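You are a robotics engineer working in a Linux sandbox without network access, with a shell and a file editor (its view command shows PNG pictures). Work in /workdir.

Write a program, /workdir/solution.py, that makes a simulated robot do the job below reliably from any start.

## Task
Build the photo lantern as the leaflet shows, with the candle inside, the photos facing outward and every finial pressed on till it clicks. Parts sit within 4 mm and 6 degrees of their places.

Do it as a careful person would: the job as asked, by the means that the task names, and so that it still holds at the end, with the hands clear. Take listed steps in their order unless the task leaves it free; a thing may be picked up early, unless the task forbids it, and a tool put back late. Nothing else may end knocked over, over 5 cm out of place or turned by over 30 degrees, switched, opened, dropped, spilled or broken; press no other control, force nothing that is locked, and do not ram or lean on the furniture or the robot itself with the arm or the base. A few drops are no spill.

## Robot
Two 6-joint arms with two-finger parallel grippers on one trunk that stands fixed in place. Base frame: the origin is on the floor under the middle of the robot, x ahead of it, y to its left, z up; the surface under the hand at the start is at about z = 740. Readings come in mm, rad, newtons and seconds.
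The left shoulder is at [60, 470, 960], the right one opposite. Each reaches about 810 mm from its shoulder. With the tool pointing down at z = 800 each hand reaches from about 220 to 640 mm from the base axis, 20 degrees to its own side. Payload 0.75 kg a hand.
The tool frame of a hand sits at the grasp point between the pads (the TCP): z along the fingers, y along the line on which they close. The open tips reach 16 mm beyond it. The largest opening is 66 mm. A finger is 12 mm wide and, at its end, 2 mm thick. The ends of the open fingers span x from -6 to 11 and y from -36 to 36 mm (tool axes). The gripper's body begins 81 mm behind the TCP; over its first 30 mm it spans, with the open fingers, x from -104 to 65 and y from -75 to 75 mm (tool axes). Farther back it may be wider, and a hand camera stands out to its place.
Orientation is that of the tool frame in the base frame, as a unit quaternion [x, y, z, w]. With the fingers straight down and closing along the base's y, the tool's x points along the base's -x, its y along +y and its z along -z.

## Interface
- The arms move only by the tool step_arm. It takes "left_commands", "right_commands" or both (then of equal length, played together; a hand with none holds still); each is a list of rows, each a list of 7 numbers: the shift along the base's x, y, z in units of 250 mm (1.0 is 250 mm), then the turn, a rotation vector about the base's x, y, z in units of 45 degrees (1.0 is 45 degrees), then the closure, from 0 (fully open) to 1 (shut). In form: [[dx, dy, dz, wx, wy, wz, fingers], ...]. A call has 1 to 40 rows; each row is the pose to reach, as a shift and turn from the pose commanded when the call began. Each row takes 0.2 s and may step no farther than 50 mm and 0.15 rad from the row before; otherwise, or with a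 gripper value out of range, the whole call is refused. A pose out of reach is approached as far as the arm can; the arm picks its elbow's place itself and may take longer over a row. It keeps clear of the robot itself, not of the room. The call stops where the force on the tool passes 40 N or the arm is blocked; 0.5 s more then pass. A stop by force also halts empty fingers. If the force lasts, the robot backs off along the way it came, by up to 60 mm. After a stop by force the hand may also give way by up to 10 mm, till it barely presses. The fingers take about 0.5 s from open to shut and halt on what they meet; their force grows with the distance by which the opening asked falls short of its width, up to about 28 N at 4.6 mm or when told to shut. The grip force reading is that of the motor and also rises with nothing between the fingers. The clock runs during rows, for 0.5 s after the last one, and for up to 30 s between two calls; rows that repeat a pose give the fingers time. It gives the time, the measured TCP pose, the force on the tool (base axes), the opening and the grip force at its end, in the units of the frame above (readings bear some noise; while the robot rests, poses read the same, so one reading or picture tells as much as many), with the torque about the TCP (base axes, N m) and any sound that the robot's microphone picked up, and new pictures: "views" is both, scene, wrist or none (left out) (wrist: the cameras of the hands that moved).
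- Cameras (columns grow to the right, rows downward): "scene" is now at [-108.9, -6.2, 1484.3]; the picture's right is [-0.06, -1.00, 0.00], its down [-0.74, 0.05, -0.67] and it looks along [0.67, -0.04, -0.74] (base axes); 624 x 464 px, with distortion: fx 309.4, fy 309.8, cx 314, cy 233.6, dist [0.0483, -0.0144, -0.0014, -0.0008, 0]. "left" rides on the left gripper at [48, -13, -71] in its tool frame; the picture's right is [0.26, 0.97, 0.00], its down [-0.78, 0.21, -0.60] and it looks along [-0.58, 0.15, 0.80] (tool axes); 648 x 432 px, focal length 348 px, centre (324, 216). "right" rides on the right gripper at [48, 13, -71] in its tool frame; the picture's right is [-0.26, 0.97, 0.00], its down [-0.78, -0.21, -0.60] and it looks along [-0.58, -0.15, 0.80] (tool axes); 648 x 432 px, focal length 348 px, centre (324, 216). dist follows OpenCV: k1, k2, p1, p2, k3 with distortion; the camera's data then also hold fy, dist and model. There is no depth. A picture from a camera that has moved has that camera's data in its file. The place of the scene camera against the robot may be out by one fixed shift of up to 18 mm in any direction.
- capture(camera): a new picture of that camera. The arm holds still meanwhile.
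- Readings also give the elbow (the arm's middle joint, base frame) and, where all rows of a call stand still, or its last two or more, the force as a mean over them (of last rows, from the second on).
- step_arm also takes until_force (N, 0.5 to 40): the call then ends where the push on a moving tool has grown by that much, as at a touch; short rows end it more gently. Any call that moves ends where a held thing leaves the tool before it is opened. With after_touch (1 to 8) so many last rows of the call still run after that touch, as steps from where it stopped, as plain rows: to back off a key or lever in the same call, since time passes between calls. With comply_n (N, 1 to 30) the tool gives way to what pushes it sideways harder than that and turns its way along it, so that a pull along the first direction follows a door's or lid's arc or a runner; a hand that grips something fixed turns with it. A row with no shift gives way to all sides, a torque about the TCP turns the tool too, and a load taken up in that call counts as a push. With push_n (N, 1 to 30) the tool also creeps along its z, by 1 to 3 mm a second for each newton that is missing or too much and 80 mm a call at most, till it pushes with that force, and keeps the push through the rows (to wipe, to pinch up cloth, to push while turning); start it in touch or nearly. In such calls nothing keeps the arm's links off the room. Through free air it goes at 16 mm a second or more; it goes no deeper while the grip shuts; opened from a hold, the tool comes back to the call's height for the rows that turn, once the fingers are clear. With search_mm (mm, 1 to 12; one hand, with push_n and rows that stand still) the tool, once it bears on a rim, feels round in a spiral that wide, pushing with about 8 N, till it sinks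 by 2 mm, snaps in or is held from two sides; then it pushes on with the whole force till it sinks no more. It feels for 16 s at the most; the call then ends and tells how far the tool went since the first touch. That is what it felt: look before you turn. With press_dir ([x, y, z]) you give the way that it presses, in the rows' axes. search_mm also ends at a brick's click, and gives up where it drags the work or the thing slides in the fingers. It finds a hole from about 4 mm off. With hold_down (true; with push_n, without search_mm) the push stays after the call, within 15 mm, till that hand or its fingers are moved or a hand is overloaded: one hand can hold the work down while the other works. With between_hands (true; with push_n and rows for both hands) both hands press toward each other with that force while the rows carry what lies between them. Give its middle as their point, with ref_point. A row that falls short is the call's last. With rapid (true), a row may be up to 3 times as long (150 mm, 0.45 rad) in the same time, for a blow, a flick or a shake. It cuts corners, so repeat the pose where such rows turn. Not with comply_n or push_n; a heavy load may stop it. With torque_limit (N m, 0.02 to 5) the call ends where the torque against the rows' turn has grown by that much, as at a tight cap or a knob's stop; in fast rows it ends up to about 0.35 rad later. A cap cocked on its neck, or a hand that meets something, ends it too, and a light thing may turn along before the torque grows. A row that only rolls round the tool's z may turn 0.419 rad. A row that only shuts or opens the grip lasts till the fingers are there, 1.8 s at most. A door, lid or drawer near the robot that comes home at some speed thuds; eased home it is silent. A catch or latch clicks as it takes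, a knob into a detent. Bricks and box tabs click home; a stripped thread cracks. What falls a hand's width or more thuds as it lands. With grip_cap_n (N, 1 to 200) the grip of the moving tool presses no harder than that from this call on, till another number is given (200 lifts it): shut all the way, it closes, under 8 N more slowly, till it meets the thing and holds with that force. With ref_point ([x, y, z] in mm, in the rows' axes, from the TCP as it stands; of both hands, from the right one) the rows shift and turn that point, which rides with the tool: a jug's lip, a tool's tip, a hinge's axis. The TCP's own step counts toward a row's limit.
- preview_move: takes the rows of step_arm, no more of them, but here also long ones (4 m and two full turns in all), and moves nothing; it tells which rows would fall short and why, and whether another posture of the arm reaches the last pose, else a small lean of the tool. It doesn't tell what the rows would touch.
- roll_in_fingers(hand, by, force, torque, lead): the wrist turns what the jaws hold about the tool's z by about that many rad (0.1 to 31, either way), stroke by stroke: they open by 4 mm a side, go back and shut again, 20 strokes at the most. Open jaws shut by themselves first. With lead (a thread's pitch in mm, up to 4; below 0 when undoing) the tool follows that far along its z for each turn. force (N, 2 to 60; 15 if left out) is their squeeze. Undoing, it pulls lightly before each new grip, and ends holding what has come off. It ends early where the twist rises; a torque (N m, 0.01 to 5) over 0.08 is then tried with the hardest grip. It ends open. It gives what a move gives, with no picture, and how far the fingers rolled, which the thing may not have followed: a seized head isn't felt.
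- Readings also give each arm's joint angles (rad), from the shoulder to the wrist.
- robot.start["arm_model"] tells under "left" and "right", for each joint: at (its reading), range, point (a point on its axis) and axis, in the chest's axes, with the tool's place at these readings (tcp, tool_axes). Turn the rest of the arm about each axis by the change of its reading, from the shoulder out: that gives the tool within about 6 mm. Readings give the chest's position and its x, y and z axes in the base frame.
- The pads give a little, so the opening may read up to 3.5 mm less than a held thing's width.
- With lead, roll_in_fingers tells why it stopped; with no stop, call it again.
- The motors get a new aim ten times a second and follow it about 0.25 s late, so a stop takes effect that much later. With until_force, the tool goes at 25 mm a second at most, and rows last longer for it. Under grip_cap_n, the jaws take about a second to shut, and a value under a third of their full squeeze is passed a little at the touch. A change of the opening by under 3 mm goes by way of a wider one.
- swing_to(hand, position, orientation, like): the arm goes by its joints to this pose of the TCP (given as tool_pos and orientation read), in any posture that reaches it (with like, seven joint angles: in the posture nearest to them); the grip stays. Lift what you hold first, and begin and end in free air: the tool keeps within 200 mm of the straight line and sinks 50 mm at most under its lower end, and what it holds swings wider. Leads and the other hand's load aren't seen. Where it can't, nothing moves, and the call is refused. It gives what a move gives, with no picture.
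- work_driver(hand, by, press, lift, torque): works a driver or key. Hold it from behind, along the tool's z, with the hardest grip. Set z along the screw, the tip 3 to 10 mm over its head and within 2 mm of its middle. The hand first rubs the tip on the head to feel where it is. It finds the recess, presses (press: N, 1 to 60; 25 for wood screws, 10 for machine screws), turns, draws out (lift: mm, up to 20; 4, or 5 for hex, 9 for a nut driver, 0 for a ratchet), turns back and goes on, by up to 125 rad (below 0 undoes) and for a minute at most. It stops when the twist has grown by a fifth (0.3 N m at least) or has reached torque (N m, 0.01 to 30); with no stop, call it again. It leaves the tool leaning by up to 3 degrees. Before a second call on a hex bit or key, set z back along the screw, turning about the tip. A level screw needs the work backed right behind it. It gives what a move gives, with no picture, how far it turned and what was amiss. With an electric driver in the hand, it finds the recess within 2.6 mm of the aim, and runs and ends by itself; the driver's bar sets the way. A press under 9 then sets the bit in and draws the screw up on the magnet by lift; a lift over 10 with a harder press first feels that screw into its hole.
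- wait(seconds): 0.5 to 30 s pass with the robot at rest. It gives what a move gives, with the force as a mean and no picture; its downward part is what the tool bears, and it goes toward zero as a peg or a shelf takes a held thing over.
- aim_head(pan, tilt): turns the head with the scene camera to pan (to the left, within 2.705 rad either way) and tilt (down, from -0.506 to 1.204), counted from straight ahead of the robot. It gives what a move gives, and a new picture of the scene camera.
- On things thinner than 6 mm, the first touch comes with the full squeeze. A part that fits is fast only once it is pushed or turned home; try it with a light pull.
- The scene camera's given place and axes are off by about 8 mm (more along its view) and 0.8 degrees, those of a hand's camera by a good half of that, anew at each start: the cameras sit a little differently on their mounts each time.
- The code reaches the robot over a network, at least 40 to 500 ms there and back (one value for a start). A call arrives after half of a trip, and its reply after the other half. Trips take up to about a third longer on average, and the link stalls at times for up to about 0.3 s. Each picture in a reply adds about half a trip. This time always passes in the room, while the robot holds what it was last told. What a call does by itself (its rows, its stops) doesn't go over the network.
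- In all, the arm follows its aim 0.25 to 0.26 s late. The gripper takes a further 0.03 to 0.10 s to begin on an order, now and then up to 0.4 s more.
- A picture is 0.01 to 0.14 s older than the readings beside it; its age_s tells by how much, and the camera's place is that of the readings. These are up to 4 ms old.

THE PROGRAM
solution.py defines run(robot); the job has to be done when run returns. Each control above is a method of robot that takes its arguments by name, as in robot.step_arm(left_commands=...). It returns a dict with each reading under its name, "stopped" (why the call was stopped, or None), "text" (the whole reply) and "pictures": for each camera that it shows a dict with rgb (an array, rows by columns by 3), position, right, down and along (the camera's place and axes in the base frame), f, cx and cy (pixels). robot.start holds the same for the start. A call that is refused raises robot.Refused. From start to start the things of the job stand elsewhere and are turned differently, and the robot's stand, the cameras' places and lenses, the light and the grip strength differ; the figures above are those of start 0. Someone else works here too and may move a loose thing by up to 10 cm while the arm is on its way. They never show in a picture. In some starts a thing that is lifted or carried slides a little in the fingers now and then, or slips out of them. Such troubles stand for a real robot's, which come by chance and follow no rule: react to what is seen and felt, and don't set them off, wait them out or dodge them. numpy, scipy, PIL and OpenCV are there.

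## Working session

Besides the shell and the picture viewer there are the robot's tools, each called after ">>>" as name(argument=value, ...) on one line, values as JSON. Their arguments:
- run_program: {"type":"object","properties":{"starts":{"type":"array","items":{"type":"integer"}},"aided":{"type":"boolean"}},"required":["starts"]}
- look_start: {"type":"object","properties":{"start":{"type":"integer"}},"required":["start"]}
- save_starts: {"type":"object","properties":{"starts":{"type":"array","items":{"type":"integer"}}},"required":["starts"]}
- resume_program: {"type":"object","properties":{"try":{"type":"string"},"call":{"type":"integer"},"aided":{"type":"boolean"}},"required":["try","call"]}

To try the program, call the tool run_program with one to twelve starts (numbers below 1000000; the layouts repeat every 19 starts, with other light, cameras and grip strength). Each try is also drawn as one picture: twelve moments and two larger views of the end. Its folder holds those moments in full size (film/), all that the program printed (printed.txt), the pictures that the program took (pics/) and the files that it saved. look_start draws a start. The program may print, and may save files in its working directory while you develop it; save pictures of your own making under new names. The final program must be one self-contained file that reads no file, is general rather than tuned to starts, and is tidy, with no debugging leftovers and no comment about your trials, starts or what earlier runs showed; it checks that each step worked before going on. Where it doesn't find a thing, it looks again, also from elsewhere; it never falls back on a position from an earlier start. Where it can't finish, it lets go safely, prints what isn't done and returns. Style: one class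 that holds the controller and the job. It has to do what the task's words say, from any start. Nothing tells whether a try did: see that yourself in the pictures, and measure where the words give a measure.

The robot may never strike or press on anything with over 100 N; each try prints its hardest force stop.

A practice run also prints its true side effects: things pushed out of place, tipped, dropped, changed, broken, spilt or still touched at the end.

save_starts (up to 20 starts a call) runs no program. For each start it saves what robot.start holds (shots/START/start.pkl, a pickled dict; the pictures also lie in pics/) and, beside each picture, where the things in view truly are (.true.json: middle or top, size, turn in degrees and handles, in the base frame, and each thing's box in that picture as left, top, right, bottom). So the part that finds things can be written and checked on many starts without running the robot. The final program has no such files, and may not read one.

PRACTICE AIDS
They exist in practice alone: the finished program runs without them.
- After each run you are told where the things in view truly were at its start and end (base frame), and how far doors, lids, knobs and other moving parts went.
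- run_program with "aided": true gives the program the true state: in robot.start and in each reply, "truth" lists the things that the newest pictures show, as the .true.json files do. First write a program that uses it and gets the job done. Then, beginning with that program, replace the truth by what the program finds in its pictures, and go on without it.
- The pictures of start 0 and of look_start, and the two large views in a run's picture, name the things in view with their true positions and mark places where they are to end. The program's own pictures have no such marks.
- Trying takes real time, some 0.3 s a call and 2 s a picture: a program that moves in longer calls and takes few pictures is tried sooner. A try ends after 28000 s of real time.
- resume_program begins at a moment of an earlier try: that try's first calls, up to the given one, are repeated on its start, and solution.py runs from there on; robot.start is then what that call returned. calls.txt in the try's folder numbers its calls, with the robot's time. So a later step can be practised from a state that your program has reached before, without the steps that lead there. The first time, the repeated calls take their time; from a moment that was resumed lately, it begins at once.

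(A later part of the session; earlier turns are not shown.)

>>> run_program(starts=[19,20,21,22,24,27,28,31], aided=true)

```text
start 19: the program ran to its end; ended at 323 s after 120 calls; force stops 0; side effects: lantern pillar is still touched; picture: runs/013_start19/film.png
truly, at the start (base frame, mm): lantern base middle [532.0, -58.0, 752.0], turned 34.0 degrees; lantern pillar middle [536.0, 367.0, 813.0], turned -91.0 degrees; lantern pillar middle [535.0, 323.0, 813.0], turned -91.0 degrees; lantern pillar middle [535.0, 279.0, 813.0], turned -91.0 degrees; lantern pillar middle [534.0, 235.0, 813.0], turned -91.0 degrees; lantern pillar middle [533.0, 191.0, 813.0], turned -91.0 degrees; lantern pillar middle [532.0, 147.0, 813.0], turned -91.0 degrees; battery candle middle [322.0, -192.0, 774.0], turned 43.0 degrees; lantern top middle [376.0, 290.0, 753.0], turned -101.0 degrees; blue photo slide middle [502.0, -346.0, 809.0], turned -99.0 degrees; orange photo slide middle [520.0, -257.0, 809.0], turned -99.0 degrees; green photo slide middle [562.0, -446.0, 809.0], turned -99.0 degrees; blue photo slide middle [594.0, -269.0, 809.0], turned -99.0 degrees; orange photo slide middle [488.0, -434.0, 809.0], turned -99.0 degrees; green photo slide middle [580.0, -358.0, 809.0], turned -99.0 degrees; gold finial middle [312.0, -328.0, 752.0], turned -51.0 degrees
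truly, at the end (base frame, mm): lantern base middle [399.0, 15.0, 752.0], turned 34.0 degrees; lantern pillar middle [468.0, -26.0, 843.0], turned -110.0 degrees; lantern pillar middle [534.0, 279.0, 813.0], turned -91.0 degrees; lantern pillar middle [533.0, 235.0, 813.0], turned -91.0 degrees; lantern pillar middle [533.0, 191.0, 813.0], turned -91.0 degrees; lantern pillar middle [532.0, 147.0, 813.0], turned -91.0 degrees; battery candle middle [322.0, -192.0, 774.0], turned 43.0 degrees; lantern top middle [376.0, 290.0, 753.0], turned -101.0 degrees; blue photo slide middle [502.0, -346.0, 809.0], turned -99.0 degrees; orange photo slide middle [520.0, -257.0, 809.0], turned -99.0 degrees; green photo slide middle [562.0, -446.0, 809.0], turned -99.0 degrees; blue photo slide middle [594.0, -269.0, 809.0], turned -99.0 degrees; orange photo slide middle [488.0, -434.0, 809.0], turned -99.0 degrees; green photo slide middle [580.0, -358.0, 809.0], turned -99.0 degrees; gold finial middle [312.0, -328.0, 752.0], turned -51.0 degrees; gold finial middle [385.0, -551.0, 752.0], turned 34.0 degrees
[5/2] !! step_arm None {'left_mean force': [4.13, -1.31, 1.76], 'right_mean force': [5.05, 0.93, 1.91]}
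[20/7] !! step_arm None {'left_mean force': [6.55, -2.42, -1.98], 'right_mean force': [1.37, 0.29, -0.07]}
[37/13] !! step_arm None {'left_mean force': [2.89, -1.17, 1.91], 'right_mean force': [0.63, 0.14, 0.28]}
[54/19] !! step_arm None {'left_mean force': [0.76, 0.18, -0.18], 'right_mean force': [9.16, 9.1, -2.72]}
[58/20] !! step_arm None {'left_mean force': [0.38, 0.0, -0.05], 'right_mean force': [6.32, 0.82, 3.32]}
[62/21] !! step_arm None {'left_mean force': [6.25, -1.88, 3.38], 'right_mean force': [3.31, 0.68, 0.3]}
[70/22] !! step_arm None {'left_mean force': [2.95, -0.92, 1.03], 'right_mean force': [0.31, -0.75, -5.34]}
[74/23] !! step_arm None {'left_mean force': [0.99, -1.19, -0.43], 'right_mean force': [6.21, 1.09, 3.95]}
[82/24] !! step_arm None {'left_mean force': [8.2, -10.0, -3.35], 'right_mean force': [3.15, 0.59, 1.24]}
[85/25] !! step_arm None {'left_mean force': [8.52, -10.97, -1.27], 'right_mean force': [2.77, 0.42, 1.17]}
[98/29] !! step_arm None {'left_mean force': [5.46, -0.62, 3.55], 'right_mean force': [1.04, 0.42, 0.02]}
[111/33] !! step_arm None {'left_mean force': [1.56, -0.24, 1.16], 'right_mean force': [6.08, 0.75, 3.45]}
[116/34] !! step_arm None {'left_mean force': [2.91, -0.26, -0.31], 'right_mean force': [3.57, 0.07, 1.33]}
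[120/35] Traceback (most recent call last):
  File "solution.py", line 1405, in g
    r = f(self, *a, **k)
  File "solution.py", line 1298, in set_pillar
    self.sink_in(arm, self.base, seat, HOLE_DEPTH, (0.8, 0.5), (1.0, 1.0), 0.5 * DEG)
    ~~~~~~~~~~~~^^^^^^^^^^^^^^^^^^^^^^^^^^^^^^^^^^^^^^^^^^^^^^^^^^^^^^^^^^^^^^^^^^^^^
  File "solution.py", line 1270, in sink_in
    raise RuntimeError(f"the {plate.name} is not where it was")
RuntimeError: the base is not where it was

[120/35] end real 338 s, clock 323.1

start 20: the program ran to its end; ended at 183 s after 63 calls; force stops 0; side effects: none; picture: runs/013_start20/film.png
truly, at the start (base frame, mm): lantern base middle [536.0, 90.0, 752.0], turned -16.0 degrees; lantern pillar middle [543.0, 487.0, 813.0], turned -69.0 degrees; lantern pillar middle [559.0, 446.0, 813.0], turned -69.0 degrees; lantern pillar middle [575.0, 405.0, 813.0], turned -69.0 degrees; lantern pillar middle [591.0, 364.0, 813.0], turned -69.0 degrees; lantern pillar middle [607.0, 323.0, 813.0], turned -69.0 degrees; lantern pillar middle [623.0, 282.0, 813.0], turned -69.0 degrees; battery candle middle [465.0, 274.0, 774.0], turned 50.0 degrees; lantern top middle [397.0, 496.0, 753.0], turned -84.0 degrees; blue photo slide middle [481.0, -208.0, 809.0], turned -93.0 degrees; orange photo slide middle [490.0, -118.0, 809.0], turned -93.0 degrees; green photo slide middle [551.0, -302.0, 809.0], turned -93.0 degrees; blue photo slide middle [565.0, -123.0, 809.0], turned -93.0 degrees; orange photo slide middle [476.0, -298.0, 809.0], turned -93.0 degrees; green photo slide middle [560.0, -212.0, 809.0], turned -93.0 degrees; gold finial middle [301.0, -199.0, 752.0], turned -55.0 degrees
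truly, at the end (base frame, mm): lantern base middle [536.0, 90.0, 752.0], turned -16.0 degrees; lantern pillar middle [543.0, 487.0, 813.0], turned -69.0 degrees; lantern pillar middle [559.0, 446.0, 813.0], turned -69.0 degrees; lantern pillar middle [575.0, 405.0, 813.0], turned -69.0 degrees; lantern pillar middle [591.0, 364.0, 813.0], turned -69.0 degrees; lantern pillar middle [607.0, 323.0, 813.0], turned -69.0 degrees; lantern pillar middle [623.0, 282.0, 813.0], turned -69.0 degrees; battery candle middle [465.0, 274.0, 774.0], turned 50.0 degrees; lantern top middle [397.0, 496.0, 753.0], turned -84.0 degrees; blue photo slide middle [481.0, -208.0, 809.0], turned -93.0 degrees; orange photo slide middle [490.0, -118.0, 809.0], turned -93.0 degrees; green photo slide middle [551.0, -302.0, 809.0], turned -93.0 degrees; blue photo slide middle [565.0, -123.0, 809.0], turned -93.0 degrees; orange photo slide middle [476.0, -298.0, 809.0], turned -93.0 degrees; green photo slide middle [560.0, -212.0, 809.0], turned -93.0 degrees; gold finial middle [301.0, -199.0, 752.0], turned -55.0 degrees
[5/2] !! step_arm None {'left_mean force': [4.31, -1.16, 1.97], 'right_mean force': [4.37, 1.4, 2.23]}
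[21/7] !! step_arm None {'left_mean force': [-5.86, 0.86, 0.63], 'right_mean force': [0.97, 0.22, 0.17]}
[39/13] !! step_arm None {'left_mean force': [6.89, -1.64, 3.5], 'right_mean force': [0.08, 0.05, -0.24]}
[53/19] !! step_arm None {'left_mean force': [1.45, -0.38, -0.04], 'right_mean force': [-6.91, -5.59, 1.36]}
[57/20] !! step_arm None {'left_mean force': [1.25, -0.13, -0.1], 'right_mean force': [6.22, 1.65, 3.19]}
[61/21] !! step_arm None {'left_mean force': [6.74, -1.74, 3.79], 'right_mean force': [4.6, 1.2, 1.82]}
[63/22] Traceback (most recent call last):
  File "solution.py", line 1224, in bring_base
    self.put_aside(part, grip, [lantern, swept])
    ~~~~~~~~~~~~~~^^^^^^^^^^^^^^^^^^^^^^^^^^^^^^
  File "solution.py", line 1405, in g
    r = f(self, *a, **k)
  File "solution.py", line 1172, in put_aside
    raise RuntimeError(f"there is no room for the {part.name}")
RuntimeError: there is no room for the finial 1

[63/22] end real 209 s, clock 183.1

start 21: the program ran to its end; ended at 10 s after 4 calls; force stops 0; side effects: none; picture: runs/013_start21/film.png
truly, at the start (base frame, mm): lantern base middle [518.0, 11.0, 752.0], turned 0.0 degrees; lantern pillar middle [515.0, 426.0, 813.0], turned -97.0 degrees; lantern pillar middle [509.0, 382.0, 813.0], turned -97.0 degrees; lantern pillar middle [503.0, 339.0, 813.0], turned -97.0 degrees; lantern pillar middle [497.0, 295.0, 813.0], turned -97.0 degrees; lantern pillar middle [492.0, 251.0, 813.0], turned -97.0 degrees; lantern pillar middle [486.0, 208.0, 813.0], turned -97.0 degrees; battery candle middle [592.0, 309.0, 774.0], turned -75.0 degrees; lantern top middle [329.0, 273.0, 753.0], turned 0.0 degrees; blue photo slide middle [391.0, -237.0, 809.0], turned -88.0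 degrees; orange photo slide middle [391.0, -147.0, 809.0], turned -88.0 degrees; green photo slide middle [469.0, -324.0, 809.0], turned -88.0 degrees; blue photo slide middle [466.0, -144.0, 809.0], turned -88.0 degrees; orange photo slide middle [394.0, -327.0, 809.0], turned -88.0 degrees; green photo slide middle [470.0, -234.0, 809.0], turned -88.0 degrees; gold finial middle [355.0, -68.0, 752.0], turned 177.0 degrees
truly, at the end (base frame, mm): lantern base middle [518.0, 11.0, 752.0], turned 0.0 degrees; lantern pillar middle [515.0, 426.0, 813.0], turned -97.0 degrees; lantern pillar middle [509.0, 382.0, 813.0], turned -97.0 degrees; lantern pillar middle [503.0, 339.0, 813.0], turned -97.0 degrees; lantern pillar middle [497.0, 295.0, 813.0], turned -97.0 degrees; lantern pillar middle [492.0, 251.0, 813.0], turned -97.0 degrees; lantern pillar middle [486.0, 208.0, 813.0], turned -97.0 degrees; battery candle middle [592.0, 309.0, 774.0], turned -75.0 degrees; lantern top middle [329.0, 273.0, 753.0], turned 0.0 degrees; blue photo slide middle [391.0, -237.0, 809.0], turned -88.0 degrees; orange photo slide middle [391.0, -147.0, 809.0], turned -88.0 degrees; green photo slide middle [469.0, -324.0, 809.0], turned -88.0 degrees; blue photo slide middle [466.0, -144.0, 809.0], turned -88.0 degrees; orange photo slide middle [394.0, -327.0, 809.0], turned -88.0 degrees; green photo slide middle [470.0, -234.0, 809.0], turned -88.0 degrees; gold finial middle [355.0, -68.0, 752.0], turned 177.0 degrees
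[4/2] Traceback (most recent call last):
  File "solution.py", line 1419, in run
    try: b.build()
         ~~~~~~~^^
  File "solution.py", line 1343, in build
    self.get_bearings()
    ~~~~~~~~~~~~~~~~~^^
  File "solution.py", line 1181, in get_bearings
    raise RuntimeError("not found: " + ", ".join(missing))
RuntimeError: not found: candle

[4/2] end real 19 s, clock 7.8

start 22: the program ran to its end; ended at 210 s after 65 calls; force stops 0; side effects: none; picture: runs/013_start22/film.png
truly, at the start (base frame, mm): lantern base middle [442.0, -51.0, 752.0], turned -1.0 degrees; lantern pillar middle [567.0, 303.0, 813.0], turned -90.0 degrees; lantern pillar middle [567.0, 259.0, 813.0], turned -90.0 degrees; lantern pillar middle [567.0, 215.0, 813.0], turned -90.0 degrees; lantern pillar middle [567.0, 171.0, 813.0], turned -90.0 degrees; lantern pillar middle [567.0, 127.0, 813.0], turned -90.0 degrees; lantern pillar middle [567.0, 83.0, 813.0], turned -90.0 degrees; battery candle middle [368.0, 95.0, 774.0], turned -29.0 degrees; lantern top middle [362.0, 345.0, 753.0], turned 147.0 degrees; blue photo slide middle [391.0, -299.0, 809.0], turned -99.0 degrees; orange photo slide middle [410.0, -211.0, 809.0], turned -99.0 degrees; green photo slide middle [451.0, -400.0, 809.0], turned -99.0 degrees; blue photo slide middle [484.0, -223.0, 809.0], turned -99.0 degrees; orange photo slide middle [377.0, -388.0, 809.0], turned -99.0 degrees; green photo slide middle [469.0, -312.0, 809.0], turned -99.0 degrees; gold finial middle [512.0, 153.0, 752.0], turned 98.0 degrees
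truly, at the end (base frame, mm): lantern base middle [442.0, -51.0, 752.0], turned -1.0 degrees; lantern pillar middle [567.0, 127.0, 813.0], turned -90.0 degrees; lantern pillar middle [567.0, 83.0, 813.0], turned -90.0 degrees; battery candle middle [368.0, 95.0, 774.0], turned -29.0 degrees; lantern top middle [362.0, 345.0, 753.0], turned 147.0 degrees; blue photo slide middle [391.0, -299.0, 809.0], turned -99.0 degrees; orange photo slide middle [410.0, -211.0, 809.0], turned -99.0 degrees; green photo slide middle [451.0, -400.0, 809.0], turned -99.0 degrees; blue photo slide middle [484.0, -223.0, 809.0], turned -99.0 degrees; orange photo slide middle [377.0, -388.0, 809.0], turned -99.0 degrees; green photo slide middle [469.0, -312.0, 809.0], turned -99.0 degrees; gold finial middle [576.0, -147.0, 752.0], turned 56.0 degrees; gold finial middle [285.0, -299.0, 752.0], turned 72.0 degrees; gold finial middle [307.0, -496.0, 752.0], turned 16.0 degrees; gold finial middle [290.0, -202.0, 752.0], turned -36.0 degrees; gold finial middle [560.0, -322.0, 752.0], turned 36.0 degrees
[5/2] !! step_arm None {'left_mean force': [3.74, 1.34, 1.49], 'right_mean force': [4.25, 1.42, 1.96]}
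[21/7] !! step_arm None {'left_mean force': [-6.5, 4.65, 0.07], 'right_mean force': [0.71, 0.04, 0.11]}
[37/13] !! step_arm None {'left_mean force': [7.03, -1.12, 4.0], 'right_mean force': [0.3, 0.11, -0.06]}
[56/19] !! step_arm None {'left_mean force': [0.81, -0.02, 0.17], 'right_mean force': [-8.65, -7.47, -0.13]}
[60/20] !! step_arm None {'left_mean force': [0.67, 0.09, 0.16], 'right_mean force': [0.38, 1.5, -4.24]}
[63/21] !! step_arm None {'left_mean force': [-10.83, 7.29, -1.66], 'right_mean force': [1.0, 1.31, -2.54]}
[65/22] Traceback (most recent call last):
  File "solution.py", line 1224, in bring_base
    self.put_aside(part, grip, [lantern, swept])
    ~~~~~~~~~~~~~~^^^^^^^^^^^^^^^^^^^^^^^^^^^^^^
  File "solution.py", line 1405, in g
    r = f(self, *a, **k)
  File "solution.py", line 1172, in put_aside
    raise RuntimeError(f"there is no room for the {part.name}")
RuntimeError: there is no room for the candle

[65/22] end real 225 s, clock 209.0

start 24: the program ran to its end; ended at 323 s after 132 calls; force stops 0; side effects: lantern pillar is still touched; picture: runs/013_start24/film.png
truly, at the start (base frame, mm): lantern base middle [513.0, 171.0, 752.0], turned 177.0 degrees; lantern pillar middle [590.0, 537.0, 813.0], turned -89.0 degrees; lantern pillar middle [590.0, 493.0, 813.0], turned -89.0 degrees; lantern pillar middle [591.0, 449.0, 813.0], turned -89.0 degrees; lantern pillar middle [592.0, 405.0, 813.0], turned -89.0 degrees; lantern pillar middle [592.0, 361.0, 813.0], turned -89.0 degrees; lantern pillar middle [593.0, 317.0, 813.0], turned -89.0 degrees; battery candle middle [685.0, 292.0, 774.0], turned -97.0 degrees; lantern top middle [442.0, 547.0, 753.0], turned 100.0 degrees; blue photo slide middle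 [507.0, -137.0, 809.0], turned -97.0 degrees; orange photo slide middle [522.0, -48.0, 809.0], turned -97.0 degrees; green photo slide middle [570.0, -235.0, 809.0], turned -97.0 degrees; blue photo slide middle [596.0, -57.0, 809.0], turned -97.0 degrees; orange photo slide middle [495.0, -226.0, 809.0], turned -97.0 degrees; green photo slide middle [585.0, -147.0, 809.0], turned -97.0 degrees; gold finial middle [654.0, -218.0, 752.0], turned 29.0 degrees
truly, at the end (base frame, mm): lantern base middle [443.0, 106.0, 752.0], turned 179.0 degrees; lantern pillar middle [483.0, 34.0, 812.0], turned 147.0 degrees; lantern pillar middle [524.0, 101.0, 849.0], turned 179.0 degrees; lantern pillar middle [591.0, 405.0, 813.0], turned -89.0 degrees; lantern pillar middle [592.0, 361.0, 813.0], turned -89.0 degrees; lantern pillar middle [593.0, 317.0, 813.0], turned -89.0 degrees; battery candle middle [685.0, 292.0, 774.0], turned -97.0 degrees; lantern top middle [442.0, 547.0, 753.0], turned 100.0 degrees; blue photo slide middle [507.0, -137.0, 809.0], turned -97.0 degrees; orange photo slide middle [522.0, -48.0, 809.0], turned -97.0 degrees; green photo slide middle [570.0, -235.0, 809.0], turned -97.0 degrees; blue photo slide middle [596.0, -57.0, 809.0], turned -97.0 degrees; orange photo slide middle [495.0, -226.0, 809.0], turned -97.0 degrees; green photo slide middle [585.0, -147.0, 809.0], turned -97.0 degrees; gold finial middle [654.0, -218.0, 752.0], turned 29.0 degrees; gold finial middle [567.0, -314.0, 752.0], turned -99.0 degrees
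[5/2] !! step_arm None {'left_mean force': [4.79, -1.12, 1.97], 'right_mean force': [4.87, -1.49, 2.14]}
[20/7] !! step_arm None {'left_mean force': [-9.09, -1.89, 0.11], 'right_mean force': [1.04, -0.48, 0.06]}
[37/13] !! step_arm None {'left_mean force': [7.18, -4.6, -4.11], 'right_mean force': [0.17, -0.17, -0.24]}
[40/14] !! step_arm None {'left_mean force': [-7.92, -0.01, -0.68], 'right_mean force': [0.26, -0.04, -0.18]}
[48/15] !! step_arm None {'left_mean force': [2.93, -2.65, -4.39], 'right_mean force': [0.11, 0.03, 0.15]}
[51/16] !! step_arm None {'left_mean force': [7.33, -6.6, -2.38], 'right_mean force': [0.22, -0.18, 0.17]}
[59/17] !! step_arm None {'left_mean force': [0.08, 0.03, -4.86], 'right_mean force': [0.33, -0.11, -0.09]}
[62/18] !! step_arm None {'left_mean force': [8.95, -8.09, -1.65], 'right_mean force': [0.13, -0.07, -0.2]}
[70/19] !! step_arm None {'left_mean force': [-0.65, 0.72, -4.64], 'right_mean force': [0.47, -0.03, -0.09]}
[73/20] !! step_arm None {'left_mean force': [9.08, -8.0, -1.74], 'right_mean force': [0.06, 0.02, 0.02]}
[85/24] !! step_arm None {'left_mean force': [6.64, -0.98, 3.29], 'right_mean force': [0.19, 0.09, 0.32]}
[102/31] !! step_arm None {'left_mean force': [2.68, -0.25, 0.35], 'right_mean force': [4.93, 0.38, 2.02]}
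[107/32] !! step_arm None {'left_mean force': [-2.03, -0.31, -0.39], 'right_mean force': [4.23, 0.46, 1.57]}
[115/34] !! step_arm None {'left_mean force': [-9.66, 8.97, 0.92], 'right_mean force': [1.93, -0.02, 0.69]}
[120/34] !! step_arm None {'left_mean force': [4.68, -4.33, 0.3], 'right_mean force': [1.36, -0.05, 0.28]}
[122/34] !! step_arm None {'left_mean force': [-12.62, 12.1, -1.7], 'right_mean force': [1.15, 0.19, 0.18]}
[128/35] !! step_arm None {'left_mean force': [-2.09, 0.02, -0.08], 'right_mean force': [0.9, 0.0, 0.2]}
[132/36] Traceback (most recent call last):
  File "solution.py", line 1405, in g
    r = f(self, *a, **k)
  File "solution.py", line 1298, in set_pillar
    self.sink_in(arm, self.base, seat, HOLE_DEPTH, (0.8, 0.5), (1.0, 1.0), 0.5 * DEG)
    ~~~~~~~~~~~~^^^^^^^^^^^^^^^^^^^^^^^^^^^^^^^^^^^^^^^^^^^^^^^^^^^^^^^^^^^^^^^^^^^^^
  File "solution.py", line 1270, in sink_in
    raise RuntimeError(f"the {plate.name} is not where it was")
RuntimeError: the base is not where it was

[132/36] end real 356 s, clock 322.6

start 27: the program ran to its end; ended at 200 s after 65 calls; force stops 0; side effects: none; picture: runs/013_start27/film.png
truly, at the start (base frame, mm): lantern base middle [375.0, 106.0, 752.0], turned 180.0 degrees; lantern pillar middle [586.0, 490.0, 813.0], turned -84.0 degrees; lantern pillar middle [591.0, 446.0, 813.0], turned -84.0 degrees; lantern pillar middle [595.0, 403.0, 813.0], turned -84.0 degrees; lantern pillar middle [599.0, 359.0, 813.0], turned -84.0 degrees; lantern pillar middle [603.0, 315.0, 813.0], turned -84.0 degrees; lantern pillar middle [608.0, 271.0, 813.0], turned -84.0 degrees; battery candle middle [542.0, 113.0, 774.0], turned 119.0 degrees; lantern top middle [392.0, 335.0, 753.0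], turned -90.0 degrees; blue photo slide middle [510.0, -207.0, 809.0], turned -91.0 degrees; orange photo slide middle [516.0, -117.0, 809.0], turned -91.0 degrees; green photo slide middle [583.0, -298.0, 809.0], turned -91.0 degrees; blue photo slide middle [591.0, -118.0, 809.0], turned -91.0 degrees; orange photo slide middle [508.0, -296.0, 809.0], turned -91.0 degrees; green photo slide middle [589.0, -208.0, 809.0], turned -91.0 degrees; gold finial middle [338.0, -154.0, 752.0], turned 5.0 degrees
truly, at the end (base frame, mm): lantern base middle [375.0, 106.0, 752.0], turned 180.0 degrees; lantern pillar middle [586.0, 490.0, 813.0], turned -84.0 degrees; lantern pillar middle [591.0, 446.0, 813.0], turned -84.0 degrees; lantern pillar middle [595.0, 403.0, 813.0], turned -84.0 degrees; lantern pillar middle [599.0, 359.0, 813.0], turned -84.0 degrees; lantern pillar middle [603.0, 315.0, 813.0], turned -84.0 degrees; lantern pillar middle [608.0, 271.0, 813.0], turned -84.0 degrees; battery candle middle [542.0, 113.0, 774.0], turned 119.0 degrees; lantern top middle [392.0, 335.0, 753.0], turned -90.0 degrees; blue photo slide middle [510.0, -207.0, 809.0], turned -91.0 degrees; orange photo slide middle [516.0, -117.0, 809.0], turned -91.0 degrees; green photo slide middle [583.0, -298.0, 809.0], turned -91.0 degrees; orange photo slide middle [508.0, -296.0, 809.0], turned -91.0 degrees; green photo slide middle [589.0, -208.0, 809.0], turned -91.0 degrees; gold finial middle [338.0, -154.0, 752.0], turned 5.0 degrees; gold finial middle [448.0, -79.0, 752.0], turned 139.0 degrees
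[5/2] !! step_arm None {'left_mean force': [3.46, -1.13, 1.19], 'right_mean force': [4.12, 1.28, 2.32]}
[21/7] !! step_arm None {'left_mean force': [-5.16, 3.74, 0.17], 'right_mean force': [0.76, 0.26, 0.04]}
[38/13] !! step_arm None {'left_mean force': [1.84, -1.04, -2.61], 'right_mean force': [0.13, -0.12, 0.22]}
[55/19] !! step_arm None {'left_mean force': [0.05, -0.26, -0.08], 'right_mean force': [-6.23, -11.25, -0.36]}
[59/20] !! step_arm None {'left_mean force': [0.34, -0.33, -0.11], 'right_mean force': [6.14, 1.57, 3.07]}
[63/21] !! step_arm None {'left_mean force': [6.08, -1.21, 2.8], 'right_mean force': [3.84, 0.98, 1.62]}
[65/22] Traceback (most recent call last):
  File "solution.py", line 1224, in bring_base
    self.put_aside(part, grip, [lantern, swept])
    ~~~~~~~~~~~~~~^^^^^^^^^^^^^^^^^^^^^^^^^^^^^^
  File "solution.py", line 1405, in g
    r = f(self, *a, **k)
  File "solution.py", line 1172, in put_aside
    raise RuntimeError(f"there is no room for the {part.name}")
RuntimeError: there is no room for the finial 2

[65/22] end real 220 s, clock 198.9

start 28: the program ran to its end; ended at 184 s after 65 calls; force stops 0; side effects: none; picture: runs/013_start28/film.png
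truly, at the start (base frame, mm): lantern base middle [548.0, -6.0, 752.0], turned -28.0 degrees; lantern pillar middle [590.0, 378.0, 813.0], turned -83.0 degrees; lantern pillar middle [595.0, 335.0, 813.0], turned -83.0 degrees; lantern pillar middle [601.0, 291.0, 813.0], turned -83.0 degrees; lantern pillar middle [606.0, 247.0, 813.0], turned -83.0 degrees; lantern pillar middle [612.0, 204.0, 813.0], turned -83.0 degrees; lantern pillar middle [618.0, 160.0, 813.0], turned -83.0 degrees; battery candle middle [331.0, -42.0, 774.0], turned -155.0 degrees; lantern top middle [400.0, 401.0, 753.0], turned -170.0 degrees; blue photo slide middle [437.0, -295.0, 809.0], turned -90.0 degrees; orange photo slide middle [442.0, -205.0, 809.0], turned -90.0 degrees; green photo slide middle [512.0, -385.0, 809.0], turned -90.0 degrees; blue photo slide middle [517.0, -205.0, 809.0], turned -90.0 degrees; orange photo slide middle [437.0, -385.0, 809.0], turned -90.0 degrees; green photo slide middle [517.0, -295.0, 809.0], turned -90.0 degrees; gold finial middle [373.0, 88.0, 752.0], turned 145.0 degrees
truly, at the end (base frame, mm): lantern base middle [548.0, -6.0, 752.0], turned -28.0 degrees; lantern pillar middle [590.0, 378.0, 813.0], turned -83.0 degrees; lantern pillar middle [595.0, 335.0, 813.0], turned -83.0 degrees; lantern pillar middle [601.0, 291.0, 813.0], turned -83.0 degrees; lantern pillar middle [606.0, 247.0, 813.0], turned -83.0 degrees; lantern pillar middle [612.0, 204.0, 813.0], turned -83.0 degrees; lantern pillar middle [618.0, 160.0, 813.0], turned -83.0 degrees; battery candle middle [331.0, -42.0, 774.0], turned -155.0 degrees; lantern top middle [400.0, 401.0, 753.0], turned -170.0 degrees; blue photo slide middle [437.0, -295.0, 809.0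], turned -90.0 degrees; orange photo slide middle [442.0, -205.0, 809.0], turned -90.0 degrees; green photo slide middle [512.0, -385.0, 809.0], turned -90.0 degrees; blue photo slide middle [517.0, -205.0, 809.0], turned -90.0 degrees; orange photo slide middle [437.0, -385.0, 809.0], turned -90.0 degrees; green photo slide middle [517.0, -295.0, 809.0], turned -90.0 degrees; gold finial middle [373.0, 88.0, 752.0], turned 145.0 degrees
[5/2] !! step_arm None {'left_mean force': [4.24, -0.97, 1.6], 'right_mean force': [5.56, 0.74, 3.01]}
[20/7] !! step_arm None {'left_mean force': [7.49, 0.36, -2.55], 'right_mean force': [1.11, 0.1, -0.19]}
[35/13] !! step_arm None {'left_mean force': [6.81, -1.06, 3.39], 'right_mean force': [0.72, -0.24, -0.06]}
[51/19] !! step_arm None {'left_mean force': [1.08, 0.43, -0.27], 'right_mean force': [-7.79, -6.12, 0.17]}
[55/20] !! step_arm None {'left_mean force': [0.64, 0.15, -0.1], 'right_mean force': [5.83, 1.59, 2.96]}
[59/21] !! step_arm None {'left_mean force': [6.74, -1.62, 3.98], 'right_mean force': [3.84, 1.19, 1.45]}
[63/22] !! step_arm None {'left_mean force': [3.85, -1.28, 1.73], 'right_mean force': [4.14, 1.6, 2.28]}
[65/23] Traceback (most recent call last):
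  File "solution.py", line 1224, in bring_base
    self.put_aside(part, grip, [lantern, swept])
    ~~~~~~~~~~~~~~^^^^^^^^^^^^^^^^^^^^^^^^^^^^^^
  File "solution.py", line 1405, in g
    r = f(self, *a, **k)
  File "solution.py", line 1172, in put_aside
    raise RuntimeError(f"there is no room for the {part.name}")
RuntimeError: there is no room for the candle

[65/23] end real 204 s, clock 183.9

start 31: the program ran to its end; ended at 342 s after 120 calls; force stops 0; side effects: lantern pillar is still touched; lantern pillar does not stay where it was left; picture: runs/013_start31/film.png
truly, at the start (base frame, mm): lantern base middle [482.0, 13.0, 752.0], turned -90.0 degrees; lantern pillar middle [586.0, 371.0, 813.0], turned -84.0 degrees; lantern pillar middle [591.0, 328.0, 813.0], turned -84.0 degrees; lantern pillar middle [595.0, 284.0, 813.0], turned -84.0 degrees; lantern pillar middle [600.0, 240.0, 813.0], turned -84.0 degrees; lantern pillar middle [605.0, 197.0, 813.0], turned -84.0 degrees; lantern pillar middle [610.0, 153.0, 813.0], turned -84.0 degrees; battery candle middle [641.0, -30.0, 774.0], turned -25.0 degrees; lantern top middle [369.0, 397.0, 753.0], turned -145.0 degrees; blue photo slide middle [400.0, -279.0, 809.0], turned -92.0 degrees; orange photo slide middle [407.0, -189.0, 809.0], turned -92.0 degrees; green photo slide middle [472.0, -371.0, 809.0], turned -92.0 degrees; blue photo slide middle [482.0, -192.0, 809.0], turned -92.0 degrees; orange photo slide middle [397.0, -369.0, 809.0], turned -92.0 degrees; green photo slide middle [479.0, -282.0, 809.0], turned -92.0 degrees; gold finial middle [432.0, 151.0, 752.0], turned 159.0 degrees
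truly, at the end (base frame, mm): lantern base middle [387.0, 19.0, 752.0], turned -86.0 degrees; lantern pillar middle [458.0, -20.0, 851.0], turned -101.0 degrees; lantern pillar middle [591.0, 328.0, 813.0], turned -84.0 degrees; lantern pillar middle [596.0, 284.0, 813.0], turned -84.0 degrees; lantern pillar middle [605.0, 197.0, 813.0], turned -84.0 degrees; lantern pillar middle [610.0, 153.0, 813.0], turned -84.0 degrees; battery candle middle [641.0, -30.0, 774.0], turned -25.0 degrees; lantern top middle [369.0, 397.0, 753.0], turned -145.0 degrees; blue photo slide middle [400.0, -279.0, 809.0], turned -92.0 degrees; orange photo slide middle [407.0, -189.0, 809.0], turned -92.0 degrees; green photo slide middle [472.0, -371.0, 809.0], turned -92.0 degrees; blue photo slide middle [482.0, -192.0, 809.0], turned -92.0 degrees; orange photo slide middle [397.0, -369.0, 809.0], turned -92.0 degrees; green photo slide middle [479.0, -282.0, 809.0], turned -92.0 degrees; gold finial middle [432.0, 151.0, 752.0], turned 159.0 degrees; gold finial middle [295.0, -396.0, 752.0], turned 6.0 degrees
[5/2] !! step_arm None {'left_mean force': [4.54, -1.25, 1.69], 'right_mean force': [4.93, 1.43, 1.92]}
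[21/7] !! step_arm None {'left_mean force': [-3.0, 1.93, 0.03], 'right_mean force': [0.83, 0.14, -0.19]}
[40/13] !! step_arm None {'left_mean force': [6.18, -1.49, 2.94], 'right_mean force': [-0.02, -0.13, 0.32]}
[56/19] !! step_arm None {'left_mean force': [1.55, -0.4, 0.08], 'right_mean force': [7.67, 9.21, -3.01]}
[61/20] !! step_arm None {'left_mean force': [0.73, -0.28, 0.15], 'right_mean force': [-0.27, 1.48, -4.9]}
[64/21] !! step_arm None {'left_mean force': [-7.92, 4.13, -0.49], 'right_mean force': [-0.27, 0.29, -3.59]}
[72/22] !! step_arm None {'left_mean force': [0.66, -0.47, -5.61], 'right_mean force': [0.74, 0.27, -0.59]}
[75/23] !! step_arm None {'left_mean force': [0.47, 0.47, -4.3], 'right_mean force': [0.59, -0.05, -0.51]}
[83/24] !! step_arm None {'left_mean force': [2.8, -3.69, -3.76], 'right_mean force': [0.43, 0.07, -0.01]}
[86/25] !! step_arm None {'left_mean force': [8.42, -10.78, -1.68], 'right_mean force': [0.66, 0.14, -0.26]}
[100/29] !! step_arm None {'left_mean force': [0.92, -0.84, -4.51], 'right_mean force': [0.17, 0.22, -0.02]}
[111/33] !! step_arm None {'left_mean force': [2.4, 0.44, 0.21], 'right_mean force': [5.8, 1.74, 3.34]}
[116/34] !! step_arm None {'left_mean force': [6.97, -0.96, -0.12], 'right_mean force': [3.79, 0.91, 1.1]}
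[120/35] Traceback (most recent call last):
  File "solution.py", line 1405, in g
    r = f(self, *a, **k)
  File "solution.py", line 1298, in set_pillar
    self.sink_in(arm, self.base, seat, HOLE_DEPTH, (0.8, 0.5), (1.0, 1.0), 0.5 * DEG)
    ~~~~~~~~~~~~^^^^^^^^^^^^^^^^^^^^^^^^^^^^^^^^^^^^^^^^^^^^^^^^^^^^^^^^^^^^^^^^^^^^^
  File "solution.py", line 1270, in sink_in
    raise RuntimeError(f"the {plate.name} is not where it was")
RuntimeError: the base is not where it was

[120/35] end real 359 s, clock 341.9
```

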